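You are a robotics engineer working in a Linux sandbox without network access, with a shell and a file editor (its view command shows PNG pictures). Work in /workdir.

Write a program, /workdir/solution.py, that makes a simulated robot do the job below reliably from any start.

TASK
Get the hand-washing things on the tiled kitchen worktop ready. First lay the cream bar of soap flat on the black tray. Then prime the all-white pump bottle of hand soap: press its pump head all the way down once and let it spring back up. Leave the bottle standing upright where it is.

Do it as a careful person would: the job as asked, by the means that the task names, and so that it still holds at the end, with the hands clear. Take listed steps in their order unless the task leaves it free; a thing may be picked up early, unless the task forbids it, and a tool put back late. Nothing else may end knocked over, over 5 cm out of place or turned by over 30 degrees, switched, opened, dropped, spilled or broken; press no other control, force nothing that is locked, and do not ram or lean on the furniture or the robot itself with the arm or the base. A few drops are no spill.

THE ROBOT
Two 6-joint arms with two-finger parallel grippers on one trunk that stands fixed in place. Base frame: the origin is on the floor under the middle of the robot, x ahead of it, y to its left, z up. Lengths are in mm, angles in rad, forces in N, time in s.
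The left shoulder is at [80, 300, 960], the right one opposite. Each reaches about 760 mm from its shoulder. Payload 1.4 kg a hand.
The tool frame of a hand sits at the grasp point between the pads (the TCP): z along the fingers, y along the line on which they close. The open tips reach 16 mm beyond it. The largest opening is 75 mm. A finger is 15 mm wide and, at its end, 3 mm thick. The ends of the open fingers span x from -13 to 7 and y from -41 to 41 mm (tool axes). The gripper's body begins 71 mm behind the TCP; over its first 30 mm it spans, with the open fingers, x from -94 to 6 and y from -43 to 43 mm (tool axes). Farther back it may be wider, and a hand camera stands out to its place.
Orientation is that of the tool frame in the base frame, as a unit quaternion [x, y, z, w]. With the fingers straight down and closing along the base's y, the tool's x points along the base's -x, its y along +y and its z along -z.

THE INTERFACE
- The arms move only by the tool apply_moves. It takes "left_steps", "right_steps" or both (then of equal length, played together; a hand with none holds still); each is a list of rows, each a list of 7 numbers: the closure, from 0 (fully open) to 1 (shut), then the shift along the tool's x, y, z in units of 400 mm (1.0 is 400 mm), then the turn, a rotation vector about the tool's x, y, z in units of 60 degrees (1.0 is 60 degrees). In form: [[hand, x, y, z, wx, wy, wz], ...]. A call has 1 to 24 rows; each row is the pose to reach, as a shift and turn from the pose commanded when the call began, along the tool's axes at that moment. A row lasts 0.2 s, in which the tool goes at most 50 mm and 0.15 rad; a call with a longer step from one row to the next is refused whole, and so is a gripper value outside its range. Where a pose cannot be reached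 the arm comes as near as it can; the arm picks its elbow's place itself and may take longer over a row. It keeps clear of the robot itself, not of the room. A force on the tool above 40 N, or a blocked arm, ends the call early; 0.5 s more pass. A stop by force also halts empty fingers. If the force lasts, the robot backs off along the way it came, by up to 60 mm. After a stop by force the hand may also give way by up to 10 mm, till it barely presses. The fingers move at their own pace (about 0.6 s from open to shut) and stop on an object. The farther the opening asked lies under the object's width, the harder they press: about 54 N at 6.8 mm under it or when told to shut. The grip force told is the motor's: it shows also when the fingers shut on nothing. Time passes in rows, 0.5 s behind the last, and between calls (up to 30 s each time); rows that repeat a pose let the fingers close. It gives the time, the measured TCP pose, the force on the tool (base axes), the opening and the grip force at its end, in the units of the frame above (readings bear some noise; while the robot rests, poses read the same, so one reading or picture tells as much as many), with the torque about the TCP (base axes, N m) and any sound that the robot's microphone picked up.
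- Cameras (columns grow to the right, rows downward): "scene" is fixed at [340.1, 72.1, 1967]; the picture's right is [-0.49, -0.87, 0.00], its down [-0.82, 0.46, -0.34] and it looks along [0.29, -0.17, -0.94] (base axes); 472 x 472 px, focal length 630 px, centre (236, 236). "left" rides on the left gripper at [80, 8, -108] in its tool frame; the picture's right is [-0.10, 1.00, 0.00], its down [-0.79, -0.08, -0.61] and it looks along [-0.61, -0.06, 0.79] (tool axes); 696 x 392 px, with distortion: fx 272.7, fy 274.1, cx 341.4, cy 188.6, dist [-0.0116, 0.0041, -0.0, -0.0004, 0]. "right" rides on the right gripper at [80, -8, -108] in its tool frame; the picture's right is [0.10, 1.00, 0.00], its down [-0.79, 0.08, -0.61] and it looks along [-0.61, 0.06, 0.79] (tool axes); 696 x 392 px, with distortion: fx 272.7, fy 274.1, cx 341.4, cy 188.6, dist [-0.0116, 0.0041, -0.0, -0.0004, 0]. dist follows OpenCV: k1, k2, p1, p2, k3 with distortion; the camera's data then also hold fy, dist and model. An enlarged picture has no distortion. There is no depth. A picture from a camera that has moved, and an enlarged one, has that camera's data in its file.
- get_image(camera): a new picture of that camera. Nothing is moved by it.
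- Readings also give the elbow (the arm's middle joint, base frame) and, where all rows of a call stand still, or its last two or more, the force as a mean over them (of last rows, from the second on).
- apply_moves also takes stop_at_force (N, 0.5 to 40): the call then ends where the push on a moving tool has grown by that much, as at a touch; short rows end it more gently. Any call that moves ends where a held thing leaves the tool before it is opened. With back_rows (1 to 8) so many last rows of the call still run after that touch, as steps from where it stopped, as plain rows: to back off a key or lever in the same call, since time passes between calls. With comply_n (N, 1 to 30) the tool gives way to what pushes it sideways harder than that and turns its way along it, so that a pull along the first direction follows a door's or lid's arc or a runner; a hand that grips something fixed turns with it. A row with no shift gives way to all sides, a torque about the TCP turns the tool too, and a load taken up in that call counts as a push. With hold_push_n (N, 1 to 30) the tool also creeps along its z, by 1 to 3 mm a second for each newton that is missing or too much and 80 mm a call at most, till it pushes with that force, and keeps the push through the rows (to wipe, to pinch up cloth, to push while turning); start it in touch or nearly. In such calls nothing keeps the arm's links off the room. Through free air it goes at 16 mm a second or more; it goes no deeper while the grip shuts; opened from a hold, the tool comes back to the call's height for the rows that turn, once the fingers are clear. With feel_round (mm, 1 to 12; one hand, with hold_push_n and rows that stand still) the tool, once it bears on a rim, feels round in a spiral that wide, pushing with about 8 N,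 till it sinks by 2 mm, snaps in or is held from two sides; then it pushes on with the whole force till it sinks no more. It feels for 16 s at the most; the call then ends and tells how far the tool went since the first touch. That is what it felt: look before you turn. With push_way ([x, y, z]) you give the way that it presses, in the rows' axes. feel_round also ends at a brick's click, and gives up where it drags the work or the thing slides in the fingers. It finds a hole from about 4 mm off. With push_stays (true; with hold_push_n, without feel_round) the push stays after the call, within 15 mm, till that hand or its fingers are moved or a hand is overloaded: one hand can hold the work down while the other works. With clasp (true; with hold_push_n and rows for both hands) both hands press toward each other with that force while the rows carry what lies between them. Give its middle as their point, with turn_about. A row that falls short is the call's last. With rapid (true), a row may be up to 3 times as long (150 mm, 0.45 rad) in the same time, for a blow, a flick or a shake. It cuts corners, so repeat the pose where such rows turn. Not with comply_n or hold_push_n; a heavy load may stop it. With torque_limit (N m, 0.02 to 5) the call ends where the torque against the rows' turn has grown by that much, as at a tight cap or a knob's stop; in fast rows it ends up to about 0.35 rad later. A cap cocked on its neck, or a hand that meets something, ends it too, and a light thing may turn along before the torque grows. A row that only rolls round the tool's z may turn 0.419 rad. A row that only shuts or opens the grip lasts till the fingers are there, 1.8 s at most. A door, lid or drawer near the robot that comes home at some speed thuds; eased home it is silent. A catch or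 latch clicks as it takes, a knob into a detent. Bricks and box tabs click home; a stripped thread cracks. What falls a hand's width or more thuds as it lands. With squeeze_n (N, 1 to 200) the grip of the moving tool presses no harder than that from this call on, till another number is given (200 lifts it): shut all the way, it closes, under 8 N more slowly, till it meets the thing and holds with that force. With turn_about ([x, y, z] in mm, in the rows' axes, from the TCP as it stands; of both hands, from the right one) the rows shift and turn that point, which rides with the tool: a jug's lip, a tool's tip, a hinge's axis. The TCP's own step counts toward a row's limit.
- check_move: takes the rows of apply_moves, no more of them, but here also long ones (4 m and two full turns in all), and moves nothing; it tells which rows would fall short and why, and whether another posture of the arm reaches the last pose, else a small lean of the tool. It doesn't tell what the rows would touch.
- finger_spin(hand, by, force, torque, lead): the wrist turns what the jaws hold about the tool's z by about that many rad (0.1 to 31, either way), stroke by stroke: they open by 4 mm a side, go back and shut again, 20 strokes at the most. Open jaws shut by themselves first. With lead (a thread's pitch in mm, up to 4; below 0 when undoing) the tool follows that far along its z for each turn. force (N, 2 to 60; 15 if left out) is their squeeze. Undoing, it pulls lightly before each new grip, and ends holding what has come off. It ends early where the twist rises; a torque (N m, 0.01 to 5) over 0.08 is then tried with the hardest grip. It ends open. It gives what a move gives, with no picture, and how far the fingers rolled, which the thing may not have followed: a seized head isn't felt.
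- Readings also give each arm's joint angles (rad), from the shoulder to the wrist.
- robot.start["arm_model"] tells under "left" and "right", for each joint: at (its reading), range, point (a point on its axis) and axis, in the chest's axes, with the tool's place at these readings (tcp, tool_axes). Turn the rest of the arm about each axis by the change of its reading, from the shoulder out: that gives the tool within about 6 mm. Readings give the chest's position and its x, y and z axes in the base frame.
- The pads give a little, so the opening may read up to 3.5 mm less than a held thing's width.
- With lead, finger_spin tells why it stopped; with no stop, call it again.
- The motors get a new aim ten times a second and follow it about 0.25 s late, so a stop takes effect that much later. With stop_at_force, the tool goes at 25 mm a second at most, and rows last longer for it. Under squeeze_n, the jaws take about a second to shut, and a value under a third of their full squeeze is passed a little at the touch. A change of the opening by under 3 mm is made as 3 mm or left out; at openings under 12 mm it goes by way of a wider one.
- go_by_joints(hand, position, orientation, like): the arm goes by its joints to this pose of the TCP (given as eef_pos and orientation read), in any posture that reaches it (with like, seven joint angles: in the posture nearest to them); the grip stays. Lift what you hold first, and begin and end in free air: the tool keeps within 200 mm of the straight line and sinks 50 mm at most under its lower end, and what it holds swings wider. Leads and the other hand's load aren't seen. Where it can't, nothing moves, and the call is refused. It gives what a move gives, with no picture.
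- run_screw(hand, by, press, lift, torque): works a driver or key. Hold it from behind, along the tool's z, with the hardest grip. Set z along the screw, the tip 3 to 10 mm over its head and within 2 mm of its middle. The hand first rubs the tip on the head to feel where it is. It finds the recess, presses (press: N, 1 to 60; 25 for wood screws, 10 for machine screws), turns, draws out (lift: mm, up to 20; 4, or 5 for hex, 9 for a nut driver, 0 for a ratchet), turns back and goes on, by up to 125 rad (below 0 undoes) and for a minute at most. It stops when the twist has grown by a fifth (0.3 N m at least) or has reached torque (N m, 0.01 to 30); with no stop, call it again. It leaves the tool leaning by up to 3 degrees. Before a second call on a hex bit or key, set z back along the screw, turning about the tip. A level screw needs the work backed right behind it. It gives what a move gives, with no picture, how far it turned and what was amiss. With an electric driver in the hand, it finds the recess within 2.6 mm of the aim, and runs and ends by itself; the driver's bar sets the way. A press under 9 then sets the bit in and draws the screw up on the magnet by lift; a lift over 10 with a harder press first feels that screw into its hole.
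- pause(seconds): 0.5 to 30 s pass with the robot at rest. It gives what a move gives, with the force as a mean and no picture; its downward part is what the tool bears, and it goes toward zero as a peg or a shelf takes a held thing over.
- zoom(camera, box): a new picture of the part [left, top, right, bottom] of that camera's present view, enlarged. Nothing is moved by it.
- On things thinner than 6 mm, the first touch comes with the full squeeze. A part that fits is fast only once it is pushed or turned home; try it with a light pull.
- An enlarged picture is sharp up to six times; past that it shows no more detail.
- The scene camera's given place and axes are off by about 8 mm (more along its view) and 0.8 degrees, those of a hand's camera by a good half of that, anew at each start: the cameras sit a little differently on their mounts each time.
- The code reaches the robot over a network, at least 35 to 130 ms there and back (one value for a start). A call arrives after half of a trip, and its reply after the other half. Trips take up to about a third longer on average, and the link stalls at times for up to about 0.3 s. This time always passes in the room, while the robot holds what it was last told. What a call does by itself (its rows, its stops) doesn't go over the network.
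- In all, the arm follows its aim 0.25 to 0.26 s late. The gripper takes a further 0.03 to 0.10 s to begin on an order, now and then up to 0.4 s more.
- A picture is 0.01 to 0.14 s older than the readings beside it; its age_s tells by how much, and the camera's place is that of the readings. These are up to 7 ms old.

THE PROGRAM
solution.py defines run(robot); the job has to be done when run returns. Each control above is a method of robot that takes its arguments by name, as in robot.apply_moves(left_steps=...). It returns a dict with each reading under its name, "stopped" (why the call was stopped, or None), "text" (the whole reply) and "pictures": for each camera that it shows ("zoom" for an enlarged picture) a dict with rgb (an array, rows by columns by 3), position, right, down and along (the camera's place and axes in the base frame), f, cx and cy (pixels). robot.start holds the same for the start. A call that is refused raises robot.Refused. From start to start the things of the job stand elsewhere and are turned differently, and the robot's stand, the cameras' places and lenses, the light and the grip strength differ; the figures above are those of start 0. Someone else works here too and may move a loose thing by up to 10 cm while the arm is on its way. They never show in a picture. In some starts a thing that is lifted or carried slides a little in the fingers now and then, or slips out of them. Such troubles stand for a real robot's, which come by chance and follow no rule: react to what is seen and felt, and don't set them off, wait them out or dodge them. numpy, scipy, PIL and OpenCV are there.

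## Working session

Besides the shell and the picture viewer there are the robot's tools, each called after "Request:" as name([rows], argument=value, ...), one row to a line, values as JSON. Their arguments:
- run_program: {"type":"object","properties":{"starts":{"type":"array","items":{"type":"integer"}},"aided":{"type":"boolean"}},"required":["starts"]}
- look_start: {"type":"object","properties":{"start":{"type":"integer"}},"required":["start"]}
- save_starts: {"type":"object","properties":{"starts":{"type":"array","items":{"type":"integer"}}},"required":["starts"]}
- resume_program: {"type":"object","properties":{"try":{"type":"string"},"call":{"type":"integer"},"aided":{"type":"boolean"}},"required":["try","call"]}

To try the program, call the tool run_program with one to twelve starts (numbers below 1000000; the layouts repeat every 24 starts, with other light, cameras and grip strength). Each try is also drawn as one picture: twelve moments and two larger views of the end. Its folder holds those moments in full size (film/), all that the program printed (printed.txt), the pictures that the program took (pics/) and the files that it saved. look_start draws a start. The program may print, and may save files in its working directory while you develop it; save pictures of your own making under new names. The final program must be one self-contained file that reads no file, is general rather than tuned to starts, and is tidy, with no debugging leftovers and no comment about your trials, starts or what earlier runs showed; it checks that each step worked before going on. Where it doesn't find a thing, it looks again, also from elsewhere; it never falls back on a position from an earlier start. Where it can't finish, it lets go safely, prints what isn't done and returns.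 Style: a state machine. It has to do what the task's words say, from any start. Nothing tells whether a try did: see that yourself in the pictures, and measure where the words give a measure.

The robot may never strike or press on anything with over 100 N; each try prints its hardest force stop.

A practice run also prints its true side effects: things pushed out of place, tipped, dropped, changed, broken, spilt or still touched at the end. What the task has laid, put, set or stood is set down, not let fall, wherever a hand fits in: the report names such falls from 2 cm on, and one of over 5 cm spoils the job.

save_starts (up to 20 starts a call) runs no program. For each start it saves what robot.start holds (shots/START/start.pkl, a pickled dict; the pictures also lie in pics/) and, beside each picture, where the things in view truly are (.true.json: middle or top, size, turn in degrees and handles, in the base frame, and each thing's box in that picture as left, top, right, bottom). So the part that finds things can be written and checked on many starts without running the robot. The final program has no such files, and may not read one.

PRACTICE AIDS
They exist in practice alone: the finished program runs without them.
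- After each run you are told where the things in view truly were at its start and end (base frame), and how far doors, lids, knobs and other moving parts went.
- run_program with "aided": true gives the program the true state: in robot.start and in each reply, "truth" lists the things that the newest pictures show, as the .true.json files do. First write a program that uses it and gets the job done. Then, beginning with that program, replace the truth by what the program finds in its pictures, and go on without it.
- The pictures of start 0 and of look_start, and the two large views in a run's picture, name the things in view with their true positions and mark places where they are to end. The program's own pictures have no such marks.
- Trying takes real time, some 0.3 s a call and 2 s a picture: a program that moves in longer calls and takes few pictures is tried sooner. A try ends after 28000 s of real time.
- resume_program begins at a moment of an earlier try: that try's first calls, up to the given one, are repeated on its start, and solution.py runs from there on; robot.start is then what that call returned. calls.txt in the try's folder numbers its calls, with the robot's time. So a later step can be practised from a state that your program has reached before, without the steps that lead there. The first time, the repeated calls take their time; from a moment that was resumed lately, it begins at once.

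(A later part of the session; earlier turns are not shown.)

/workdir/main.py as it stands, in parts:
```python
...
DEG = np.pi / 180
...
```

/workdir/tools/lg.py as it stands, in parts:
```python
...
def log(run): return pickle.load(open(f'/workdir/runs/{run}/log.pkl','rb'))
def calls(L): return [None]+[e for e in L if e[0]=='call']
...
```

```bash
cd /workdir; cat parts/p5*.py
```

```text
# ---------------------------------------------------------------- keeping clear

def both(a, b):
    """Signed distance from a solid bounded by two distances that stand square to each other."""
    return np.hypot(np.maximum(a, 0), np.maximum(b, 0)) + np.minimum(np.maximum(a, b), 0)


@dataclass
class Layout:
    """Where the things are, each as (x, y, yaw), and the height of what the soap lies on."""
    tray: np.ndarray
    bottle: np.ndarray
    soap: np.ndarray = None
    soap_base: float = TOP

    def off_tray(self, points):
        return outside(local(self.tray, points), TRAY_HALF, TRAY_CORNER)

    def off_bottle(self, points):
        return outside(local(self.bottle, points), BOTTLE_HALF, 7)

    def gap(self, points, touching=()):
        """How far these points are from all things but those named, less a margin for each."""
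        z = points[..., 2]
        tray, axis = self.off_tray(points), np.linalg.norm(points[..., :2] - self.bottle[:2], axis=-1)
        gaps = {'top': both(FRONT - 20 - points[..., 0], z - TOP) - 1,
                'floor': both(tray, z - TRAY_FLOOR) - 1,
                'rim': both(np.abs(tray + 3) - 3, z - TRAY_RIM) - 2,
                'bottle': both(self.off_bottle(points), z - TRAY_FLOOR - BOTTLE_HEIGHT - 10) - 10,
                'pump': both(axis - SPOUT - 4, np.abs(z - HEAD + 15) - 15) - 8}
        if self.soap is not None:
            gaps['soap'] = both(outside(local(self.soap, points), SOAP_HALF - 9, 1),
                                np.abs(z - self.soap_base - SOAP_HEIGHT / 2) - 3) - 9 - 4
        return np.min([gap for name, gap in gaps.items() if name not in touching], 0)

    def clearance(self, arm, poses, balls, touching=()):
        """The least gap of the hand and the forearm in each of these poses."""
        p, R, joints, _ = arm.kinematics.chain(arm.joints(poses))
        shares = np.linspace(0.4, 1, 4)[:, None]
        forearm = joints[..., 2:3, :] * (1 - shares) + joints[..., 3:4, :] * shares
        centres = np.concatenate([p[..., None, :] + balls[:, :3] @ transposed(R), forearm], -2) + arm.base_offset()
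        return (self.gap(centres, touching) - np.r_[balls[:, 3], np.full(4, FOREARM_RADIUS)]).min(-1)


def soap_outline(places):
    corners = outline(SOAP_HALF, SOAP_CORNER, steps=3)
    return placed(np.asarray(places)[..., None, :], np.r_[corners, (corners[2::3] + np.roll(corners[::3], -1, 0)) / 2])


def strain(arm, poses):
    """A cost for poses near the end of the arm's reach; infinite beyond it."""
    slack = arm.kinematics.slack(arm.joints(poses))
    return np.where(slack > 0.18, 8 * np.maximum(0.5 - slack, 0), np.inf)


def cheapest(costs, further):
    """The index and total of the least cost, with further(indices) added to it; or (None, inf)."""
    order = np.argsort(costs)[:np.isfinite(costs).sum()]
    best, least = None, np.inf
    for first in range(0, len(order), 200):
        batch = order[first:first + 200]
        if costs[batch[0]] >= least:
            break
        totals = costs[batch] + further(batch)
        if totals.min() < least:
            best, least = batch[totals.argmin()], totals.min()
    return best, least


def crowding(clearance, wanted):
    return np.where(clearance >= 0, 3 * np.maximum(1 - clearance / wanted, 0), np.inf)


def withdrawn(arm, pose, distance, height):
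    """The pose drawn in toward the shoulder to at most this distance, and at least this high."""
    back = np.maximum(arm.kinematics.distance(pose) - distance, 0) * level(arm.kinematics.bearing(pose))
    return np.r_[pose[:2] - back[:2], max(pose[2], height), pose[3:]]


def find_route(arm, layout, goal):
    """Poses that lead the empty hand to the goal, well clear of everything."""
    start, balls = arm.pose(), hand_balls(arm.opening)
    routes = []
    for distance in (800, 620, 540, 470, 400):
        for rise in (0, 25, 60, 120):
            ends = [withdrawn(arm, pose, distance, pose[2] + rise) for pose in (start, goal)]
            for middle in ([], [np.r_[ends[0][:2], max(start[2], goal[2]) + rise, ends[0][3:]]]):
                routes.append([ends[0], *middle, ends[1], goal])
    best, least = None, np.inf
    for route in routes:
        poses = line([start, *route], 14)
        apart = np.min([np.linalg.norm(poses[:, :3] - end[:3], axis=1) for end in (start, goal)], 0)
        lack = np.maximum(np.minimum(0.5 * apart, 30) - layout.clearance(arm, poses, balls), 0).max()
        length = np.linalg.norm(np.diff([start, *route], axis=0)[:, :3], axis=1).sum()
        if arm.kinematics.slack(arm.joints(poses[apart > 10])).min(initial=1) > 0.05 and lack + length / 100 < least:
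            best, least = route, lack + length / 100
    if best is None:
        raise Trouble(f'there is no way for the {arm.hand} arm')
    return best


# ---------------------------------------------------------------- planning the moves

def poses_at(points, heading, tilt, roll=0.0):
    return np.stack(np.broadcast_arrays(*np.moveaxis(points, -1, 0), heading, tilt, roll), -1)


def plan_survey(arm, layout, tiles):
    """Poses well clear of everything from which the hand's camera sees many tiles, the best first."""
    bearing, distance, tilt = combinations(np.arange(-45, 46, 5) * DEG, np.arange(500, 621, 20), np.radians([25, 35]))
    tips = arm.kinematics.base * [1, 1, 0] + distance[:, None] * level(bearing) + (TOP + 75) * UP
    poses = poses_at(tips, bearing, tilt)
    poses = poses[(strain(arm, poses) == 0) & (layout.clearance(arm, poses, hand_balls(OPENING)) > 45)]
    points = tiles.points[::12, ::12].reshape(-1, 3)
    points = points[tiles.room(points) > 15]
    counts = []
    for p, R in zip(*tool_frame(poses)):
        view = arm.first_view.moved(p + R @ arm.camera_place, R @ arm.first_view.R)
        counts.append(tiles.in_sight(view, points).sum())
    return poses[np.argsort(counts)[::-1]]


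@dataclass
class Hold:
    """How the soap is held: the fingers' tilt, and their tips' place along it and above its underside."""
    tilt: float
    along: float
    cost: float
    height: float = 5.0

    def poses(self, places, base, skew=0.0, lean=0.0):
        """The poses that hold the soap at these places; their yaw points away from the arm."""
        tips = placed(places, np.array([self.along, 0, self.height])) + np.multiply.outer(base, UP)
        return poses_at(tips, places[..., 2] + skew, self.tilt + lean)


HOLDS = [Hold(36 * DEG, -3, 0), Hold(28 * DEG, -3, 0), Hold(42 * DEG, -4, 0.5), Hold(20 * DEG, -2, 1),
         Hold(46 * DEG, -8, 2), Hold(48 * DEG, -14, 4), Hold(49 * DEG, -19, 7)]


def drawn_back(poses, distance):
    """The poses drawn back along the fingers."""
    back = -distance * tool_frame(poses)[1][..., 2]
    return poses + np.concatenate([back, 0 * back], -1)


def plan_grasp(arm, layout, hold):
    """The pose in which this arm takes the soap with this hold, and its cost."""
    bearing = arm.kinematics.bearing(layout.soap)
    skew, rise = combinations(np.radians([0, -6, 6, -12, 12]), [0, 3, 6, 10, 14])
    place = np.r_[layout.soap[:2], bearing + half_turns(layout.soap[2] - bearing)]
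    poses = hold.poses(np.tile(place, (len(skew), 1)), layout.soap_base + rise, skew)
    balls = hand_balls(OPENING)

    def further(k):
        gaps = [layout.clearance(arm, drawn_back(poses[k], back), balls, ['soap']) for back in (0, 20, 50)]
        return crowding(np.min(gaps, 0), 1)

    costs = hold.cost + (skew / (7 * DEG)) ** 2 + rise + strain(arm, poses)
    on_rim = np.ptp(np.sign(layout.off_tray(soap_outline(place)) + 3)) > 0
    best, cost = cheapest(np.where(on_rim | (rise <= 3), costs, np.inf), further)
    return (None if best is None else poses[best]), cost


def plan_put(arm, layout, hold, places, base, costs):
    """The best of these places to lay the held soap down at: the pose, the place and the cost."""
    options = [(0, 0), (0, 3), (4, 0), (4, 4), (7, 5), (9, 9)]
    lean, rise = np.repeat(options, len(places), 0).T
    places, costs = np.tile(places, (len(options), 1)), np.tile(costs, len(options))
    poses = hold.poses(places, base + rise, lean=lean * DEG)
    balls = hand_balls(RELEASE)

    def further(k):
        gaps = [layout.clearance(arm, moved, balls, ['soap', 'floor'])
                for moved in (poses[k], raised(poses[k], 30), drawn_back(poses[k], 50))]
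        return crowding(np.min(gaps, 0), 3)

    best, cost = cheapest(costs + 0.7 * lean + 0.5 * rise + strain(arm, poses), further)
    return (None, None, cost) if best is None else (poses[best], places[best], cost)


def places_before(arm, points, turns):
    """Soap places at these points, turned by each of these angles from the arm's bearing."""
    yaws = arm.kinematics.bearing(points)[:, None] + turns
    return np.c_[np.repeat(points[:, :2], len(turns), 0), yaws.ravel()]


def plan_put_on_tray(arm, layout, hold):
    points = placed(layout.tray, np.transpose(combinations(np.arange(-117, 118, 6), np.arange(-66, 67, 4), [0])))
    places = places_before(arm, points[arm.kinematics.distance(points) < 750], np.arange(-40, 41, 10) * DEG)
    edges = soap_outline(places)
    inside = -layout.off_tray(edges).max(-1, initial=-np.inf) - TRAY_WALL
    apart = layout.off_bottle(edges).min(-1, initial=np.inf)
    costs = np.maximum(20 - inside, 0) ** 2 / 25 + np.maximum(40 - apart, 0) ** 2 / 130
    usable = (inside > 2) & (apart > 6)
    return plan_put(arm, layout, hold, places[usable], TRAY_FLOOR, costs[usable])


class Handiness:
    """Judges how well the soap lies for being taken: in mm beyond an easy reach, so less is better."""
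    TURNS = np.arange(0, 91, 5) * DEG

    def __init__(self, arms, layout, tiles):
        self.arms, self.layout, self.tiles = arms, layout, tiles
        tray_costs = [min(hold.cost + plan_put_on_tray(arm, layout, hold)[2] for hold in HOLDS[2::2]) for arm in arms]
        if not np.isfinite(min(tray_costs)):
            raise Trouble('no place on the tray is within reach')
        self.placers = [arm for arm, cost in zip(arms, tray_costs) if cost <= min(tray_costs) + 6]
        kinematics, distances = arms[0].kinematics, np.arange(350, 760, 2.0)
        turns, distance = np.meshgrid(self.TURNS, distances, indexing='ij')
        places = np.dstack([kinematics.base[0] + distance, kinematics.base[1] + 0 * distance, turns])
        slack = kinematics.slack(kinematics.inverse(*tool_frame(HOLDS[4].poses(places, TOP))))
        self.reach = np.where(slack > 0.3, distance, distances[0]).max(1)

    def overreach(self, arm, places):
        turned = np.abs(half_turns(places[..., 2] - arm.kinematics.bearing(places)))
        reach = np.interp(turned, self.TURNS, self.reach)
        return arm.kinematics.distance(places) - reach

    def room(self, places):
        """How far the soap lies from the tray and from the ends of the tiles."""
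        edges = soap_outline(places)
        return np.minimum(self.tiles.room(edges), self.layout.off_tray(edges)).min(-1)

    def __call__(self, places, arms):
        costs = [np.maximum(self.overreach(arm, places), -35) + 12 * (arm not in self.placers) for arm in arms]
        beside_tray = self.layout.off_tray(soap_outline(places)).min(-1)
        return np.min(costs, 0) + np.maximum(25 - beside_tray, 0)


def plan_put_on_tiles(arm, layout, hold, handiness):
    """A place on the tiles from which an arm that reaches the tray can take the soap."""
    points = np.transpose(combinations(np.arange(FRONT + 30, 700, 10), np.arange(-330, 330, 10), [0]))
    places = places_before(arm, points, np.arange(-60, 61, 10) * DEG)
    room = handiness.room(places)
    places, room = places[room > 8], room[room > 8]
    costs = (handiness(places, handiness.placers) + 35) / 5 + np.maximum(25 - room, 0) / 5
    return plan_put(arm, layout, hold, places, TOP, costs + np.linalg.norm(places[:, :2] - layout.soap[:2], axis=1) / 200)


PUSH_STEP = 3.0
PUSH_ATTITUDES = [(32, 0, 0), (42, 0, 0), (49, 0, 1), (56, 45, 3), (56, -45, 3), (62, 65, 5), (62, -65, 5),
                  (68, 85, 8), (68, -85, 8)]  # tilt, roll, cost


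def footprint(poses):
    """The shut fingers as discs at the soap's height: centres and radii."""
    p, R = tool_frame(poses)
    balls = hand_balls(0)[np.r_[0:6, len(FINGER_BALLS):len(FINGER_BALLS) + 6]]
    centres = p[..., None, :] + balls[:, :3] @ transposed(R)
    over = np.maximum(np.abs(centres[..., 2] - TOP - SOAP_HEIGHT / 2) - 3, 0)
    square = (balls[:, 3] + 9) ** 2 - over ** 2
    return centres[..., :2], np.where(square > 0, np.sqrt(np.abs(square)) - 9, -1000)


def slide(soap, centres, radii, ways, friction, steps):
    """The soap's places, step by step, while discs push it slowly along these ways."""
    gyration = 26.0
    places, n = np.tile(soap, (len(ways), 1)), np.arange(len(ways))
    course = []
    for step in range(1, steps + 1):
        uv = local(places[:, None], centres + step * PUSH_STEP * ways[:, None])
        depths = radii - outside(uv, SOAP_HALF, SOAP_CORNER)
        deepest = depths.argmax(1)
        uv, depth = uv[n, deepest], np.maximum(depths[n, deepest], 0)
        core = np.clip(uv, SOAP_CORNER - SOAP_HALF, SOAP_HALF - SOAP_CORNER)
        normal = (core - uv) / (np.linalg.norm(core - uv, axis=1, keepdims=True) + 1e-9)
        tangent = normal[:, ::-1] * [-1, 1]
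        lever = (core - SOAP_CORNER * normal)[:, ::-1] * [-1, 1] / gyration
        way = local(places * [0, 0, 1], ways)
        stuck = way - lever * ((lever * way).sum(1) / (1 + (lever ** 2).sum(1)))[:, None]
        slant = (stuck * tangent).sum(1) / np.maximum((stuck * normal).sum(1), 1e-6)
        force = normal + np.clip(slant, -friction, friction)[:, None] * tangent
        twist = (lever * force).sum(1)
        amount = depth / np.maximum(1 + twist * (lever * normal).sum(1), 0.3)
        places = places + amount[:, None] * np.c_[local(places * [0, 0, -1], force), twist / gyration]
        course.append(places)
    return np.stack(course, 1)


def plan_push(arm, layout, handiness):
    """The push with shut fingers that leaves the soap handiest: first pose, last pose and cost."""
    steps, soap = 30, layout.soap
    angle, aside, kind = combinations(np.arange(0, 360, 15) * DEG, np.arange(-42, 43, 6.0), range(len(PUSH_ATTITUDES)))
    tilt, roll, costs = np.array(PUSH_ATTITUDES, float)[kind].T
    ways = level(angle)
    poses = poses_at(np.r_[soap[:2], TOP + 9] + aside[:, None] * level(angle + np.pi / 2),
                     arm.kinematics.bearing(soap), tilt * DEG, roll * DEG)

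    centres, radii = footprint(poses)
    backs = np.arange(90, -20, -2.0)
    touches = np.array([(outside(local(soap, centres - back * ways[:, None, :2]), SOAP_HALF, SOAP_CORNER)
                         - radii).min(1) < 9 for back in backs])
    poses[:, :3] -= (backs[touches.argmax(0)] + 2)[:, None] * ways
    usable = touches.any(0) & np.isfinite(strain(arm, poses))
    poses, ways, costs = poses[usable], ways[usable], costs[usable]
    if not usable.any():
        return None, None, np.inf

    lengths = PUSH_STEP * np.arange(1, steps + 1)
    ends = poses[:, None] + lengths[:, None] * np.c_[ways, 0 * ways][:, None]
    costs = costs[:, None] + 0.1 * lengths + np.maximum.accumulate(strain(arm, ends), 1)
    centres, radii = footprint(poses)
    least_room = min(handiness.room(soap) - 1, 10)
    trials = [(0.2, 3), (0.2, -3), (0.6, 3), (0.6, -3)]
    for friction, miss in trials:
        course = slide(soap, centres + miss * ways[:, None, 1::-1] * [-1, 1], radii, ways[:, :2], friction, steps)
        cramped = np.maximum.accumulate(np.maximum(least_room - handiness.room(course), 0), 1)
        costs = costs + (handiness(course, handiness.arms) + 10 * cramped) / len(trials)

    def further(k):
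        first, last, balls = poses[k // steps], ends.reshape(-1, 6)[k], hand_balls(0)
        gaps = [layout.clearance(arm, pose, balls, touching)
                for pose, touching in ((first, []), ((first + last) / 2, ['soap']), (last, ['soap']))]
        return crowding(np.min(gaps, 0), 3) + strain(arm, raised(first, 30)) + strain(arm, raised(last, 30))

    best, cost = cheapest(costs.ravel(), further)
    return (None, None, cost) if best is None else (poses[best // steps], ends.reshape(-1, 6)[best], cost)


def carry_route(arm, layout, hold, goal):
    """Poses that carry the soap low over the worktop to above the goal, round the bottle."""
    start = arm.pose()
    body = np.transpose(combinations([-25, 0, 25], [-12, 12], [12])) - [hold.along, 0, hold.height]
    balls = np.r_[hand_balls(2 * SOAP_HALF[1]), np.c_[body @ attitude(0, hold.tilt) + TIP, np.full(6, 13)]]
    best, least = None, np.inf
    for bow, share in itertools.product((0, 25, 50, 80, 120), (0.5, 0.25, 0.75, 1)):
        middle = start + (goal - start) * share
        route = [withdrawn(arm, middle, arm.kinematics.distance(middle) - bow, goal[2]), goal]
        poses = line([start, *route], 16)
        lack = np.maximum(8 - layout.clearance(arm, poses, balls, ['soap', 'top', 'floor', 'rim']), 0).max()
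        cost = lack + max(FRONT + 10 - poses[:, 0].min(), 0) / 10 + bow / 50
        if cost < least:
            best, least = route, cost
    return best


def press_force(arm, q):
    """The force to press with: as much as any pump needs, as far as the soft wrist can give it."""
    return np.minimum(PRESS_FORCE, WRIST_GIVE / np.abs(arm.kinematics.give(q, 1.0)[..., 3]))


def plan_press(arm, layout, head):
    """The pose with the shut fingertips lying nearly level on the pump head, and its cost.

    Fingers that come from the side are nearer to the wrist's axis, and so can press harder.
    """
    swing, tilt, beyond = combinations(np.arange(-40, 41, 10), np.arange(76, 101, 3), [4, 1, -2])
    heading = arm.kinematics.bearing(head) + swing * DEG
    poses = poses_at(head + beyond[:, None] * level(heading), heading, tilt * DEG)
    poses = raised(poses, 4 + np.maximum(tilt - 90, 0) / 5)
    weak = PRESS_FORCE - press_force(arm, arm.joints(poses))
    costs = weak + ((tilt - 82) / 6) ** 2 + (swing / 30) ** 2 + (4 - beyond) ** 2 / 4 + strain(arm, raised(poses, 10))
    balls = hand_balls(0)

    def further(k):
        stops = raised(poses[k], -PUMP_STROKE), raised(drawn_back(poses[k], 90), 15)
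        return crowding(np.min([layout.clearance(arm, stop, balls, ['pump']) for stop in stops], 0), 15)

    best, cost = cheapest(costs, further)
    return (None if best is None else poses[best]), cost
```

```bash
cd /workdir; cat parts/p6*.py; cat tools/ed.py tools/lg.py tools/ov.py tools/mont.py
```

```text
# ---------------------------------------------------------------- looking from above

class Overhead:
    """The fixed camera over the worktop."""

    def __init__(self, robot):
        self.robot = robot
        self.correction = np.zeros(3)
        self.given = View(robot.start['pictures']['scene'])

    def corrected(self, picture):
        view = View(picture)
        return view.moved(view.p + self.correction, view.R)

    def whole(self):
        return self.corrected(self.robot.get_image(camera='scene')['pictures']['scene'])

    def around(self, point, reach):
        """An enlarged view of all within this reach of the point."""
        half = reach * self.given.scale(point)
        middle = np.clip(self.given.project(point - self.correction), half, self.given.size - half)
        box = np.r_[middle - half, middle + half].tolist()
        return self.corrected(self.robot.zoom(camera='scene', box=box)['pictures']['zoom'])

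    def sweep(self, shift=0.0):
        """Enlarged views that together cover the worktop before the robot."""
        return [self.around(np.array([x + shift, y + shift, TOP]), 160) for x in (620, 820) for y in (-270, -30, 210)]

    def find_distance(self, whole):
        """Correct the camera's place along its view by the size at which it sees the tray."""
        place = self.find_tray(whole)
        _, height, _ = fit_tray(self.around(np.r_[place[:2], TOP], 200), place, rise=15)
        self.correction = self.given.R[:, 2] * (height - TOP) / -self.given.R[2, 2]

    def find_tray(self, whole):
        place, _, merit = max((fit_tray(whole, guess) for _, guess in tray_places(whole)), key=lambda fit: fit[2])
        if merit < 0.4:
            raise Trouble('the tray is not in sight')
        return place

    def find_bottle(self, whole, tray, balls):
        for _, guess in bottle_places(whole, tray)[:3]:
            place, merit = fit_bottle(self.around(np.r_[guess[:2], TOP + 90], 90).behind(balls), guess)
            if merit > 0.5:
                return place
        raise Trouble('no upright bottle is in sight')

    def find_things(self, balls=np.zeros((0, 4))):
        """The tray's and the bottle's places, in a view of which these balls hide a part."""
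        whole = self.whole().behind(balls)
        tray = self.find_tray(whole)
        return tray, self.find_bottle(whole, tray, balls)

    def confirms(self, layout, balls):
        """Whether the tray and the bottle are still in their places, as far as they can be seen."""
        view = self.around(np.r_[layout.tray[:2], TOP + 40], 190).behind(balls)
        tray, _, merit = fit_tray(view, layout.tray)
        note('watch', tray - layout.tray, merit, share_in_sight(view, TRAY_SHAPE, layout.tray, TOP))
        if merit < 0.4 or shift(tray, layout.tray) > 4:
            return False
        share = share_in_sight(view, BOTTLE_SHAPE, layout.bottle, TRAY_FLOOR)
        bottle, merit = fit_bottle(view, layout.bottle)
        note('     ', bottle - layout.bottle, merit, share)
        return share < 0.25 or merit > 0.4 and shift(bottle, layout.bottle, 0) < 4

    def find_soap(self, layout, views):
        """The soap's place and the height of what it lies on, or None."""
        def base(place):
            return TRAY_FLOOR if layout.off_tray(place) < 0 else TOP

        found = [(score, place, view) for view in views for score, place in soap_places(view)
                 if layout.off_bottle(place) > 20]
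        fits = [fit_soap(view, place, base(place)) for _, place, view in sorted(found, key=lambda f: -f[0])[:5]]
        for place, merit in sorted(fits, key=lambda fit: -fit[1])[:2]:
            if merit > 0.05:
                place, merit = fit_soap(self.around(np.r_[place[:2], TOP + 12], 80), place, base(place), shift=3)
                if merit > 0.15 and layout.off_bottle(place) > 20:
                    return place, base(place)
        return None


# ---------------------------------------------------------------- the job

def note(*a):
    pass


def shift(place, former, radius=100):
    """How far a thing has moved, counting its turn at this radius."""
    return np.linalg.norm(place[:2] - former[:2]) + radius * abs(half_turns(place[2] - former[2]))


class Job:
    """The state machine: each state is a method that gives the next state."""

    def __init__(self, robot):
        self.robot = robot
        self.arms = [Arm(robot, 'left'), Arm(robot, 'right')]
        self.overhead = Overhead(robot)
        self.tiles = self.layout = self.handiness = None
        self.arm = self.hold = self.goal = None
        self.soap_laid = self.primed = False

    def run(self):
        state, troubles = self.prepare, 0
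        for _ in range(150):
            try:
                state = state()
            except (Trouble, self.robot.Refused) as trouble:
                print(f'{state.__name__}: {trouble}')
                troubles += 1
                state = self.recover if troubles < 10 else None
            if state is None:
                break
        if not self.soap_laid:
            print('Not done: the soap does not lie flat on the tray.')
        if not self.primed:
            print('Not done: the pump is not primed.')

    # States

    def prepare(self):
        """Take both hands out of the overhead camera's view."""
        rows = [[0, 0, 0, -rise / 400, 0, 0, 0] for rise in (20, 40, 60, 80)]
        self.robot.apply_moves(left_steps=rows, right_steps=rows)
        for arm in self.arms:
            arm.go_home()
            arm.find_fingers()
        self.overhead.find_distance(self.overhead.whole())
        return self.survey

    def survey(self):
        """Find the tray, the bottle and the soap from above, and see what is left to do."""
        former, layout = self.layout, Layout(*self.overhead.find_things())
        found = None
        if former and shift(layout.tray, self.tiles.tray) < 10:
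            found = self.overhead.find_soap(layout, [self.overhead.around(np.r_[former.soap[:2], TOP], 130)])
        if found is None:
            views = self.overhead.sweep()
            self.tiles = Tiles(views)
            self.tiles.tray = layout.tray
            found = self.overhead.find_soap(layout, views) or self.overhead.find_soap(layout, self.overhead.sweep(50))
        if found is None:
            raise Trouble('the soap is not in sight')
        layout.soap, layout.soap_base = found
        self.layout = layout
        self.soap_laid = layout.off_tray(soap_outline(layout.soap)).max() < -TRAY_WALL + 2
        if not all(arm.calibration.frames for arm in self.arms):
            return self.calibrate
        if not self.soap_laid:
            return self.choose
        return None if self.primed else self.aim

    def calibrate(self):
        """Before the arms come near anything, find where their hands truly are."""
        for arm in self.arms:
            if arm.calibration.frames:
                continue
            self.arm, poses = arm, plan_survey(arm, self.layout, self.tiles)
            while len(poses) and len(arm.calibration.frames) < 2:
                self.travel(find_route(arm, self.layout, poses[0]))
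                seen = arm.look(self.tiles)[1]
                poses = poses[np.abs(poses[:, 3] - poses[0, 3]) > (22 if seen else 8) * DEG]
            if not arm.calibration.frames:
                raise Trouble(f'the {arm.hand} camera does not know the tiles again')
            self.retire()
        return self.survey

    def choose(self):
        """Take the soap to the tray if an arm can; else hand it on, or first push it within reach."""
        layout = self.layout
        self.handiness = Handiness(self.arms, layout, self.tiles)
        grasps = [(cost, pose, arm, hold) for arm in self.arms for hold in HOLDS
                  for pose, cost in [plan_grasp(arm, layout, hold)] if pose is not None]
        plans = [(cost + self.plan_delivery(arm, hold)[2], pose, arm, hold) for cost, pose, arm, hold in grasps]
        cost, *plan = min(plans, key=lambda plan: plan[0], default=[np.inf])
        if np.isfinite(cost):
            self.goal, self.arm, self.hold = plan
            return self.pick
        *goal, cost, arm = min(((*plan_push(arm, layout, self.handiness), arm) for arm in self.arms),
                               key=lambda plan: plan[2])
        if not np.isfinite(cost):
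            raise Trouble('the soap is out of reach')
        self.goal, self.arm = goal, arm
        return self.push

    def push(self):
        """Slide the soap over the tiles with the shut fingers."""
        arm, (first, last) = self.arm, self.goal
        arm.grip(1)
        self.approach(raised(first, 30))
        first, last = np.array([first, last]) + self.sight_soap()
        arm.move(first, stride=10)
        arm.settle(first)
        arm.move(last, stride=6)
        back = last + (first - last) * min(1, 10 / np.linalg.norm(first - last))
        arm.move(back, raised(back, 35), stride=12)
        self.retire()
        return self.survey

    def pick(self):
        """Take the soap across its width."""
        arm = self.arm
        arm.grip(0)
        self.approach(drawn_back(self.goal, 50))
        pose = self.goal + self.sight_soap()
        arm.move(drawn_back(pose, 12), pose, stride=10)
        arm.settle(pose)
        arm.grip(1)
        self.check_hold()
        return self.carry

    def carry(self):
        """Lift the soap just clear of the tray's rim, and bring it over the place for it."""
        arm = self.arm
        lifted = arm.pose()
        lifted[2] = TRAY_RIM + self.hold.height + 15
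        arm.move(lifted, stride=10)
        arm.settle(lifted, 3)
        self.check_hold()
        self.watch()
        self.goal, place, cost = self.plan_delivery(arm, self.hold)
        if not np.isfinite(cost):
            raise Trouble('there is no place for the soap within reach')
        above = np.r_[self.goal[:2], lifted[2], self.goal[3:]]
        self.travel(carry_route(arm, self.layout, self.hold, above), stride=15)
        self.layout.soap = place
        arm.look(self.tiles)
        return self.put

    def put(self):
        """Lower the soap until it rests, and let go."""
        arm, near = self.arm, raised(self.goal, 16)
        self.check_hold()
        arm.move(near, stride=8)
        arm.settle(near)
        self.watch()
        self.check_hold()
        arm.move(raised(self.goal, -10), stride=5)
        note('put', arm.pose() - self.goal)
        arm.grip(1 - RELEASE / OPENING)
        arm.move(drawn_back(arm.pose(), 50), stride=10)
        self.retire()
        return self.survey

    def aim(self):
        """Bring the shut fingertips over the pump head, guided by the hand's camera."""
        head = np.r_[self.layout.bottle[:2], HEAD]
        pose, cost, arm = min(((*plan_press(arm, self.layout, head), arm) for arm in self.arms),
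                              key=lambda plan: plan[1])
        if pose is None:
            raise Trouble('the pump is out of reach')
        self.arm = arm
        arm.grip(1)
        self.approach(raised(drawn_back(pose, 90), 15))
        for back, search in (45, 10), (0, 6), (0, 3):
            seen = self.sight_pump(head, search)
            pose, head = pose + np.r_[seen - head, 0, 0, 0], seen
            hover = raised(drawn_back(pose, back), 15)
            arm.move(hover, stride=12)
            arm.settle(hover)
        self.goal = pose, head
        return self.press

    def press(self):
        """Touch the pump head, then press it home and let it rise again in one smooth stroke."""
        arm, (pose, head) = self.arm, self.goal
        arm.move(raised(pose, -12), stride=5)
        touch = arm.pose()
        note('touch', touch - pose)
        if not self.rests_on(pose):
            raise Trouble('the fingers have missed the pump head')
        shares = np.r_[np.linspace(0, 1, 12)[1:], 1, 1, 1, np.linspace(1, 0, 11)[1:]]
        forces = 1 + (press_force(arm, arm.q) - 1) * shares
        sunk = arm.readings(raised(touch, -PUMP_STROKE * np.minimum(shares / 0.6, 1)))
        arm.send(sunk + arm.kinematics.give(sunk, -forces))
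        note('pressed', arm.pose() - pose, forces.max())
        if not self.rests_on(pose):
            raise Trouble('the fingers have slipped off the pump head')
        self.primed = True
        arm.move(raised(pose, 20), stride=8)
        if self.sight_pump(head, 6)[2] < head[2] - PUMP_STROKE / 2:
            print('Not done: the pump head has not come back up.')
        arm.move(raised(drawn_back(pose, 90), 20), stride=15)
        self.retire()
        return self.survey

    def recover(self):
        """Go on carrying if the soap is still held; else take the hand away and look anew."""
        arm = self.arm
        if arm is not None and arm.holds_soap():
            return self.carry
        if arm is not None:
            arm.load = 0.0
            arm.move(raised(drawn_back(arm.pose(), 20), 20), stride=10)
            self.retire()
        return self.survey

    # Steps that several states share

    def plan_delivery(self, arm, hold):
        """Where this arm puts the soap: on the tray, or else on the tiles for the other arm."""
        if arm in self.handiness.placers:
            pose, place, cost = plan_put_on_tray(arm, self.layout, hold)
            if pose is not None:
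                return pose, place, cost
        pose, place, cost = plan_put_on_tiles(arm, self.layout, hold, self.handiness)
        return pose, place, cost + 100

    def watch(self):
        """Look past the arm whether someone has moved the tray or the bottle."""
        layout, balls = self.layout, self.arm.balls()
        if self.overhead.confirms(layout, balls):
            return
        tray, bottle = self.overhead.find_things(balls)
        if max(shift(tray, layout.tray), shift(bottle, layout.bottle, 0)) > 4:
            layout.tray, layout.bottle = tray, bottle
            raise Trouble('the tray or the bottle has been moved')

    def travel(self, route, stride=30):
        """Go along the route, and watch before each stretch that leads toward the bottle."""
        arm = self.arm
        poses = line([arm.pose(), *route], 16)
        way = np.cumsum(np.linalg.norm(np.diff([arm.pose(), *poses], axis=0)[:, :3], axis=1))
        gaps = self.layout.clearance(arm, poses, hand_balls(arm.opening), ['top', 'floor', 'rim', 'soap'])
        risky = (gaps < 100) & (np.diff(gaps, prepend=gaps[0]) < 0)
        first, watched = 0, -np.inf
        for k in np.flatnonzero(risky):
            if way[k] > watched + 80:
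                if k > first:
                    arm.move(*poses[first:k], stride=stride)
                self.watch()
                first, watched = k, way[k]
        arm.move(*poses[first:], stride=stride)

    def approach(self, pose):
        self.travel(find_route(self.arm, self.layout, pose))
        self.arm.settle(pose, 3)
        self.watch()

    def retire(self):
        self.arm.move(*find_route(self.arm, self.layout, self.arm.home))
        self.arm.go_home()
        self.arm = None

    def sight_soap(self):
        """How far the hand's camera sees the soap from its known place, as a change of pose."""
        layout = self.layout
        view, _ = self.arm.look(self.tiles)
        place, merit = fit_soap_nearby(view, layout.soap, layout.soap_base)
        note('soap', place - layout.soap, merit, share_in_sight(view, SOAP_SHAPE, layout.soap, layout.soap_base))
        if merit < 0.6 or shift(place, layout.soap, 30) > 10:
            raise Trouble('the soap is not where it was')
        return np.r_[place[:2] - layout.soap[:2], 0, 0, 0, 0]

    def sight_pump(self, head, search):
        seen, merit = fit_pump(self.arm.picture(), head, search)
        note('pump', seen - head, merit)
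        if merit < 0.6 or np.linalg.norm(seen - head) > 2.5 * search:
            raise Trouble('the pump head is not where it was')
        return seen

    def rests_on(self, pose):
        miss = self.arm.pose()[:3] - pose[:3]
        return np.hypot(*miss[:2]) < 12 and abs(miss[2]) < 7

    def check_hold(self):
        if not self.arm.holds_soap():
            raise Trouble(f'the {self.arm.hand} hand does not hold the soap')


def run(robot):
    Job(robot).run()
def sub(path, old, new):
    path='/workdir/parts/'+{1:'p1_base',2:'p2_vision',3:'p3_tiles',4:'p4_arm',5:'p5_plan',6:'p6_job'}[path]+'.py' if isinstance(path,int) else path
    s=open(path).read()
    assert s.count(old)==1, (path, s.count(old), old)
    open(path,'w').write(s.replace(old,new))
def cut(path, first, nxt, new):
    """replace from the text `first` up to (not including) `nxt`"""
    path='/workdir/parts/'+{1:'p1_base',2:'p2_vision',3:'p3_tiles',4:'p4_arm',5:'p5_plan',6:'p6_job'}[path]+'.py' if isinstance(path,int) else path
    s=open(path).read()
    assert s.count(first)==1, (path, s.count(first), first)
    a=s.index(first); b=len(s) if nxt is None else s.index(nxt,a+1)
    open(path,'w').write(s[:a]+new+s[b:])
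import sys,pickle,glob; sys.path[:0]=['/workdir','/workdir/tools']
from main import *; from mont import *
np.set_printoptions(precision=1,suppress=True,linewidth=220)
P6=np.array([1,1,1,1/DEG,1/DEG,1/DEG])
def log(run): return pickle.load(open(f'/workdir/runs/{run}/log.pkl','rb'))
def calls(L): return [None]+[e for e in L if e[0]=='call']
def tru(r,n):
    for t in r.get('truth') or []:
        if t['name']==n: return np.r_[t['centre'],t.get('yaw',0),t.get('tilt',0)]
def rgb(C,n): return list(C[n][3]['pictures'].values())[0]['rgb']
from lg import *
def hview(L,C,n):
    """hand view at call n with finger mask, the layout in force, the pose"""
    e=[x for x in L if x[0] in('pic',) and x[5]==n][0]; lk=[x for x in L if x[0]=='look' and x[6]==n]
    pic=list(C[n][3]['pictures'].values())[0]
    v=View(pic).moved(e[3],e[4]); pose=e[6]
    if lk: v=v.moved(lk[0][4],lk[0][5]); pose=lk[0][7]
    op=[c for c in C[1:n] if e[1]+'_opening' in c[3]][-1][3][e[1]+'_opening']
    p,R=tool_frame(pose); f=hand_balls(op)[:2*len(FINGER_BALLS)]
    v=v.behind(np.c_[p+f[:,:3]@R.T,f[:,3]+3])
    lay=[x for x in L if x[0]=='state' and x[2]<=n][-1][3]
    return v,lay,pose,pic['rgb']
def draw(rgb,v,items,centre,half=80,k=3):
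    u=np.clip(v.project(centre),half,v.size-half).astype(int); o=u-half
    im=cv2.resize(np.ascontiguousarray(rgb[o[1]:o[1]+2*half,o[0]:o[0]+2*half]),None,fx=k,fy=k,interpolation=cv2.INTER_CUBIC)
    for shape,place,base,col in items:
        for x in (silhouette(v,shape,place,base)[0]-o+.5)*k: cv2.circle(im,(int(x[0]),int(x[1])),1,col,-1)
    return im
import pickle,sys,numpy as np,cv2
def mont(ims,cols,labels=None):
    h=max(i.shape[0] for i in ims); w=max(i.shape[1] for i in ims)
    rows=(len(ims)+cols-1)//cols
    M=np.zeros((rows*h,cols*w,3),np.uint8)
    for k,i in enumerate(ims):
        i=np.ascontiguousarray(i).copy()
        if labels: cv2.putText(i,str(labels[k]),(4,18),0,0.6,(255,0,255),2)
        M[k//cols*h:k//cols*h+i.shape[0],k%cols*w:k%cols*w+i.shape[1]]=i
    return M
def save(n,rgb): cv2.imwrite(n,cv2.cvtColor(rgb,cv2.COLOR_RGB2BGR))
```

```bash
cd /workdir; cat solution.py; cat tools/off.py; ls runs | tail -30; ls runs/019*/
```

```text
import sys
sys.path.insert(0,'/workdir')
import dev,pickle
from main import *
def exp(robot):
    J=Job(robot); J.prepare(); J.survey(); J.calibrate()
    a=J.arm=J.arms[1]; K=a.kinematics; rng=np.random.default_rng(1)
    for b,z,tilt,sw in ((30,960,45,0),(25,1020,52,0),(33,990,40,-25),(22,970,50,25)):
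        for bend in ((80,55,38,25,14) if sw==0 else (60,35,16))[::1 if z in(960,990) else -1]:
            r=np.arange(420,800,.5)[:,None]; P=poses_at(K.base*[1,1,0]+r*level(b*DEG)+z*UP,(b+sw)*DEG,tilt*DEG)
            p=P[np.abs(a.joints(P)[:,2]-K.STRAIGHT-bend*DEG).argmin()]
            if J.layout.clearance(a,p,hand_balls(75))<25: continue
            a.move(*find_route(a,J.layout,p)); a.look(J.tiles)
def run(robot):
    dev.run(robot,exp)
from lg import *
class Rb: pass
def armdata(run,h):
    L=log(run); r=Rb(); r.start=L[0][1]; C=calls(L); a=Arm(r,h)
    v=[View(c[3]['pictures'][h]) for c in C[1:] if h in c[3].get('pictures',{})][0].moved(a.first_view.p,a.first_view.R)
    o,m=finger_offset([a.first_view,v]); a.camera_place=a.first_view.p-o
    lay=[e for e in L if e[0]=='state'][0][3]
    T={t['name']:t for c in C[1:12] for t in c[3].get('truth') or []}
    A=np.array([lay.soap[:2],lay.tray[:2]]); B=np.array([T['bar of soap']['centre'][:2],T['lacquer tray']['centre'][:2]])
    ang=np.arctan2(*(B[1]-B[0])[::-1])-np.arctan2(*(A[1]-A[0])[::-1]); Rz=turn(2,ang)
    out=[]
    for e in L:
        if e[0]=='look' and e[3] and e[1]==h:
            R=e[5]@a.first_view.R.T; p=e[4]-R@a.camera_place
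            out.append((e[2],p,R,Rz@(p-np.r_[A[0],0])+np.r_[B[0],0],Rz@R))
    return a,out,o
if __name__=='__main__':
  for run in sys.argv[1:]:
    a,out,o=armdata(run,'right'); K=a.kinematics; print(run,'finger',o)
    for q,_,_,p,R in out:
        p0,R0=K.forward(q); Y=turn(2,q[0]); w=lambda p,R:p-R@WRIST_TO_TCP
        print('q',q/DEG,'dTCP(r,t,z)',(p-p0)@Y,'dwrist',(w(p,R)-w(p0,R0))@Y,'rot(r,t,z)',rotvec(R@R0.T)@Y/DEG)
013_start2
013_start3
013_start4
013_start5
013_start6
013_start7
013_start8
013_start9
014_start12
014_start13
014_start14
014_start15
014_start16
014_start17
014_start18
014_start19
014_start20
014_start21
014_start22
014_start23
015_start0
015_start2
016_start0
017_start0
017_start3
018_start0
018_start2
018_start3
019_start0
019_start2
runs/019_start0/:
calls.txt
film
film.png
log.pkl
pics
printed.txt
solution.py
trace.txt

runs/019_start2/:
calls.txt
film
film.png
log.pkl
pics
printed.txt
solution.py
trace.txt
```

```bash
cd /workdir/tools; python3 off.py 019_start0 019_start2; cat ../runs/019_start0/calls.txt | sed -n 36,70p | cut -c1-200
```

```text
019_start0 finger [0.7 4.8 1.6]
q [30.1 43.8 50.6 50.8  0.5  0.3] dTCP(r,t,z) [-0.4 11.  11.1] dwrist [-15.5   7.8   4.8] rot(r,t,z) [ 1.7 -5.4 -1.3]
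q [ 3.4 33.6 68.2 48.9 -0.1 -2.9] dTCP(r,t,z) [ 1.  5. 10.] dwrist [-14.7   0.9   5.1] rot(r,t,z) [ 1.9 -5.5 -1.3]
q [26.7 18.9 93.8 28.4 -1.1 -4. ] dTCP(r,t,z) [ 0.7  8.9 14.8] dwrist [-13.5   5.    7.5] rot(r,t,z) [ 2.1 -5.3 -1.3]
q [27.2 35.6 69.1 36.6 -1.  -3.8] dTCP(r,t,z) [-0.5  9.8 13.8] dwrist [-14.6   6.5   6.8] rot(r,t,z) [ 1.8 -5.2 -1.2]
q [27.4 46.4 50.1 43.9 -0.9 -3.7] dTCP(r,t,z) [-3.2 10.5 12.6] dwrist [-17.1   7.2   5.4] rot(r,t,z) [ 1.8 -5.2 -1.1]
q [27.5 54.  36.9 49.7 -1.  -3.7] dTCP(r,t,z) [-3.4  9.8 16.4] dwrist [-19.4   6.8   8. ] rot(r,t,z) [ 1.8 -6.  -1.2]
q [27.6 60.7 28.1 55.3 -0.9 -3.7] dTCP(r,t,z) [ 2.8  9.8 34. ] dwrist [-22.5   6.6  21.8] rot(r,t,z) [ 1.8 -9.4 -1.3]
q [22.8 51.5 32.7 51.  -0.9 -3.3] dTCP(r,t,z) [-11.1  11.2   9.7] dwrist [-24.6   6.9   1. ] rot(r,t,z) [ 2.1 -5.3 -0.6]
q [22.8 43.7 44.1 43.7 -1.  -3.2] dTCP(r,t,z) [-16.6  11.   -9.2] dwrist [-22.    7.1 -13.1] rot(r,t,z) [ 2.1 -2.2 -0.7]
q [22.4 37.2 55.1 39.  -1.1 -3.4] dTCP(r,t,z) [-4.2 11.3 14.4] dwrist [-17.6   7.1   4.4] rot(r,t,z) [ 2.2 -5.5 -0.6]
q [22.4 27.8 71.7 33.7 -1.1 -3.5] dTCP(r,t,z) [-3.6 11.1 16.6] dwrist [-16.3   7.7   7.7] rot(r,t,z) [ 2.  -5.2 -0.9]
q [22.1  9.4 95.5 28.  -1.3 -3.6] dTCP(r,t,z) [-0.5  9.  15.8] dwrist [-13.4   4.2   6.7] rot(r,t,z) [ 2.4 -5.2 -0.6]
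q [34.8 25.3 75.2 50.1 17.4 19.2] dTCP(r,t,z) [ 3.2 12.  10. ] dwrist [-13.5   7.9   5.5] rot(r,t,z) [ 1.9 -6.3 -1.3]
q [34.4 41.2 48.4 59.2 17.5 18.9] dTCP(r,t,z) [ 2.7 14.4 10. ] dwrist [-13.3   9.9   5.2] rot(r,t,z) [ 2.  -6.  -1.2]
q [34.3 53.4 31.2 68.9 17.8 18.7] dTCP(r,t,z) [ 8.9 14.4 28.2] dwrist [-18.4  10.5  20.7] rot(r,t,z) [  1.8 -10.1  -1.4]
q [ 14.5  46.9  49.5  43.9 -23.  -23.7] dTCP(r,t,z) [-7.2  8.3 13.3] dwrist [-19.    6.1   6.3] rot(r,t,z) [ 1.4 -4.3 -1. ]
q [ 13.5  30.8  78.5  33.8 -23.8 -24.8] dTCP(r,t,z) [-3.8  6.7 13.8] dwrist [-16.3   4.8   7.3] rot(r,t,z) [ 1.3 -4.5 -1.2]
019_start2 finger [-0.6 -1.6  3.9]
q [25.  44.3 49.7 51.6  0.3  0.1] dTCP(r,t,z) [1.2 5.  7.1] dwrist [-7.7  4.   3.6] rot(r,t,z) [-1.  -3.2  3.5]
q [-17.7  47.2  44.6  56.3   2.4   4.9] dTCP(r,t,z) [ 3.9 -0.2 -4.6] dwrist [-10.8  -6.1  -9.8] rot(r,t,z) [ 0.5 -5.2  4.3]
q [30.8 18.1 94.  27.4  2.2  3.6] dTCP(r,t,z) [4.6 5.5 9.5] dwrist [-3.1  3.7  5.6] rot(r,t,z) [-1.1 -2.8  3.5]
q [31.  35.5 69.7 34.2  1.8  4.1] dTCP(r,t,z) [2.  6.4 8.7] dwrist [-6.8  5.9  4.2] rot(r,t,z) [-1.6 -3.3  3.4]
q [30.8 45.5 52.4 41.4  1.8  3.8] dTCP(r,t,z) [1.4 7.8 8.1] dwrist [-7.6  6.8  3.4] rot(r,t,z) [-1.5 -3.4  3.6]
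q [30.6 52.4 39.6 46.8  1.8  3.9] dTCP(r,t,z) [-0.4  7.4  7.7] dwrist [-8.9  6.4  3.2] rot(r,t,z) [-1.5 -3.2  3.6]
q [30.7 59.2 27.  53.2  1.8  3.9] dTCP(r,t,z) [ 2.4  6.2 19.2] dwrist [-11.6   5.2  11.7] rot(r,t,z) [-1.5 -5.3  3.5]
q [25.9 54.6 25.  52.6  2.1  4.2] dTCP(r,t,z) [-6.6  7.2  5.4] dwrist [-14.6   6.   -0.1] rot(r,t,z) [-1.9 -3.2  3.5]
q [25.8 43.9 42.1 42.6  2.1  4.2] dTCP(r,t,z) [-16.3   7.4 -29.1] dwrist [-11.9   5.8 -25.9] rot(r,t,z) [-2.   1.9  3.6]
q [26.3  7.9 96.4 25.7  2.2  4. ] dTCP(r,t,z) [ 1.8 11.5 13.6] dwrist [-4.7 14.   8.7] rot(r,t,z) [-2.7 -2.6  2.2]
q [38.  24.4 76.5 47.8 19.6 27.1] dTCP(r,t,z) [6.9 6.1 7.1] dwrist [1.6 1.5 6.3] rot(r,t,z) [ 0.4 -1.1  3.6]
q [38.  40.3 50.9 56.6 20.2 27.3] dTCP(r,t,z) [ 3.9 10.4  4.4] dwrist [-3.6  8.2  2.2] rot(r,t,z) [-0.5 -1.9  3.5]
q [37.5 50.9 32.3 65.7 20.  26.8] dTCP(r,t,z) [2.  9.6 2.8] dwrist [-5.9  7.3  0.6] rot(r,t,z) [-0.4 -2.   3.6]
q [ 18.1  57.3  31.3  51.4 -20.2 -16.1] dTCP(r,t,z) [ 1.1  5.5 20.6] dwrist [-13.6   4.5  12.4] rot(r,t,z) [-1.4 -6.9  3.3]
q [ 17.7  45.1  53.5  39.4 -20.8 -16.4] dTCP(r,t,z) [-9.2  4.8 -5.1] dwrist [-13.3   3.7  -7.7] rot(r,t,z) [-1.4 -2.7  3.4]
q [ 17.1  29.3  76.2  29.3 -21.3 -16.9] dTCP(r,t,z) [-0.9  6.  11.6] dwrist [-10.    5.3   5.6] rot(r,t,z) [-1.8 -4.9  3.3]
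36 37.9 s get_image
37 39.9 s apply_moves
38 40.0 s get_image
39 41.8 s apply_moves
40 41.8 s get_image
41 43.7 s apply_moves
42 43.7 s get_image
43 45.5 s apply_moves
44 45.6 s get_image
45 47.9 s apply_moves
46 47.9 s get_image
47 49.7 s apply_moves
48 49.7 s get_image
49 51.5 s apply_moves
50 51.5 s get_image
51 53.6 s apply_moves
52 53.6 s get_image
53 55.6 s apply_moves
54 55.6 s get_image
55 57.9 s apply_moves
56 58.0 s get_image
57 60.0 s apply_moves
58 60.0 s get_image
59 62.0 s apply_moves
60 62.1 s get_image
61 65.3 s apply_moves
62 65.4 s get_image
63 67.3 s apply_moves
64 67.4 s get_image
```

```bash
cd /workdir/tools; cat > /tmp/a.py <<'E'
from lg import *
for run in ('019_start0','019_start2'):
    L=log(run); C=calls(L)
    for n in range(33,56):
        c=C[n]
        if c[1]=='apply_moves': print(n,len(c[2]['right_steps']),round(c[3]['clock']-C[n-1][3].get('clock',0),2),c[3]['right_eef_pos'],np.array(c[3]['right_joint angles'])/DEG)
        else:
            p=c[3]['pictures']['right']; print('   ',n,c[3].get('clock'),p.get('age_s'),p['position'])
    print(C[41][3]['text']); print(C[42][3]['text'])
E
PYTHONPATH=. python3 /tmp/a.py
```

```text
Traceback (most recent call last):
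  File "/tmp/a.py", line 1, in <module>
    from lg import *
  File "/workdir/tools/lg.py", line 2, in <module>
    from main import *; from mont import *
    ^^^^^^^^^^^^^^^^^^
  File "/workdir/main.py", line 10, in <module>
    import cv2
ModuleNotFoundError: No module named 'cv2'
```

```bash
cd /workdir/tools; echo $PYTHONPATH; cp /tmp/a.py a_.py; python3 a_.py
```

```text
33 10 34.0 [372.0, -366.0, 994.6] [-11.4  -8.5   0.  111.8  45.8  90.4  -2.5]Traceback (most recent call last):
  File "/workdir/tools/a_.py", line 8, in <module>
    p=c[3]['pictures']['right']; print('   ',n,c[3].get('clock'),p.get('age_s'),p['position'])
      ~~~~~~~~~~~~~~~~^^^^^^^^^
KeyError: 'right'
```

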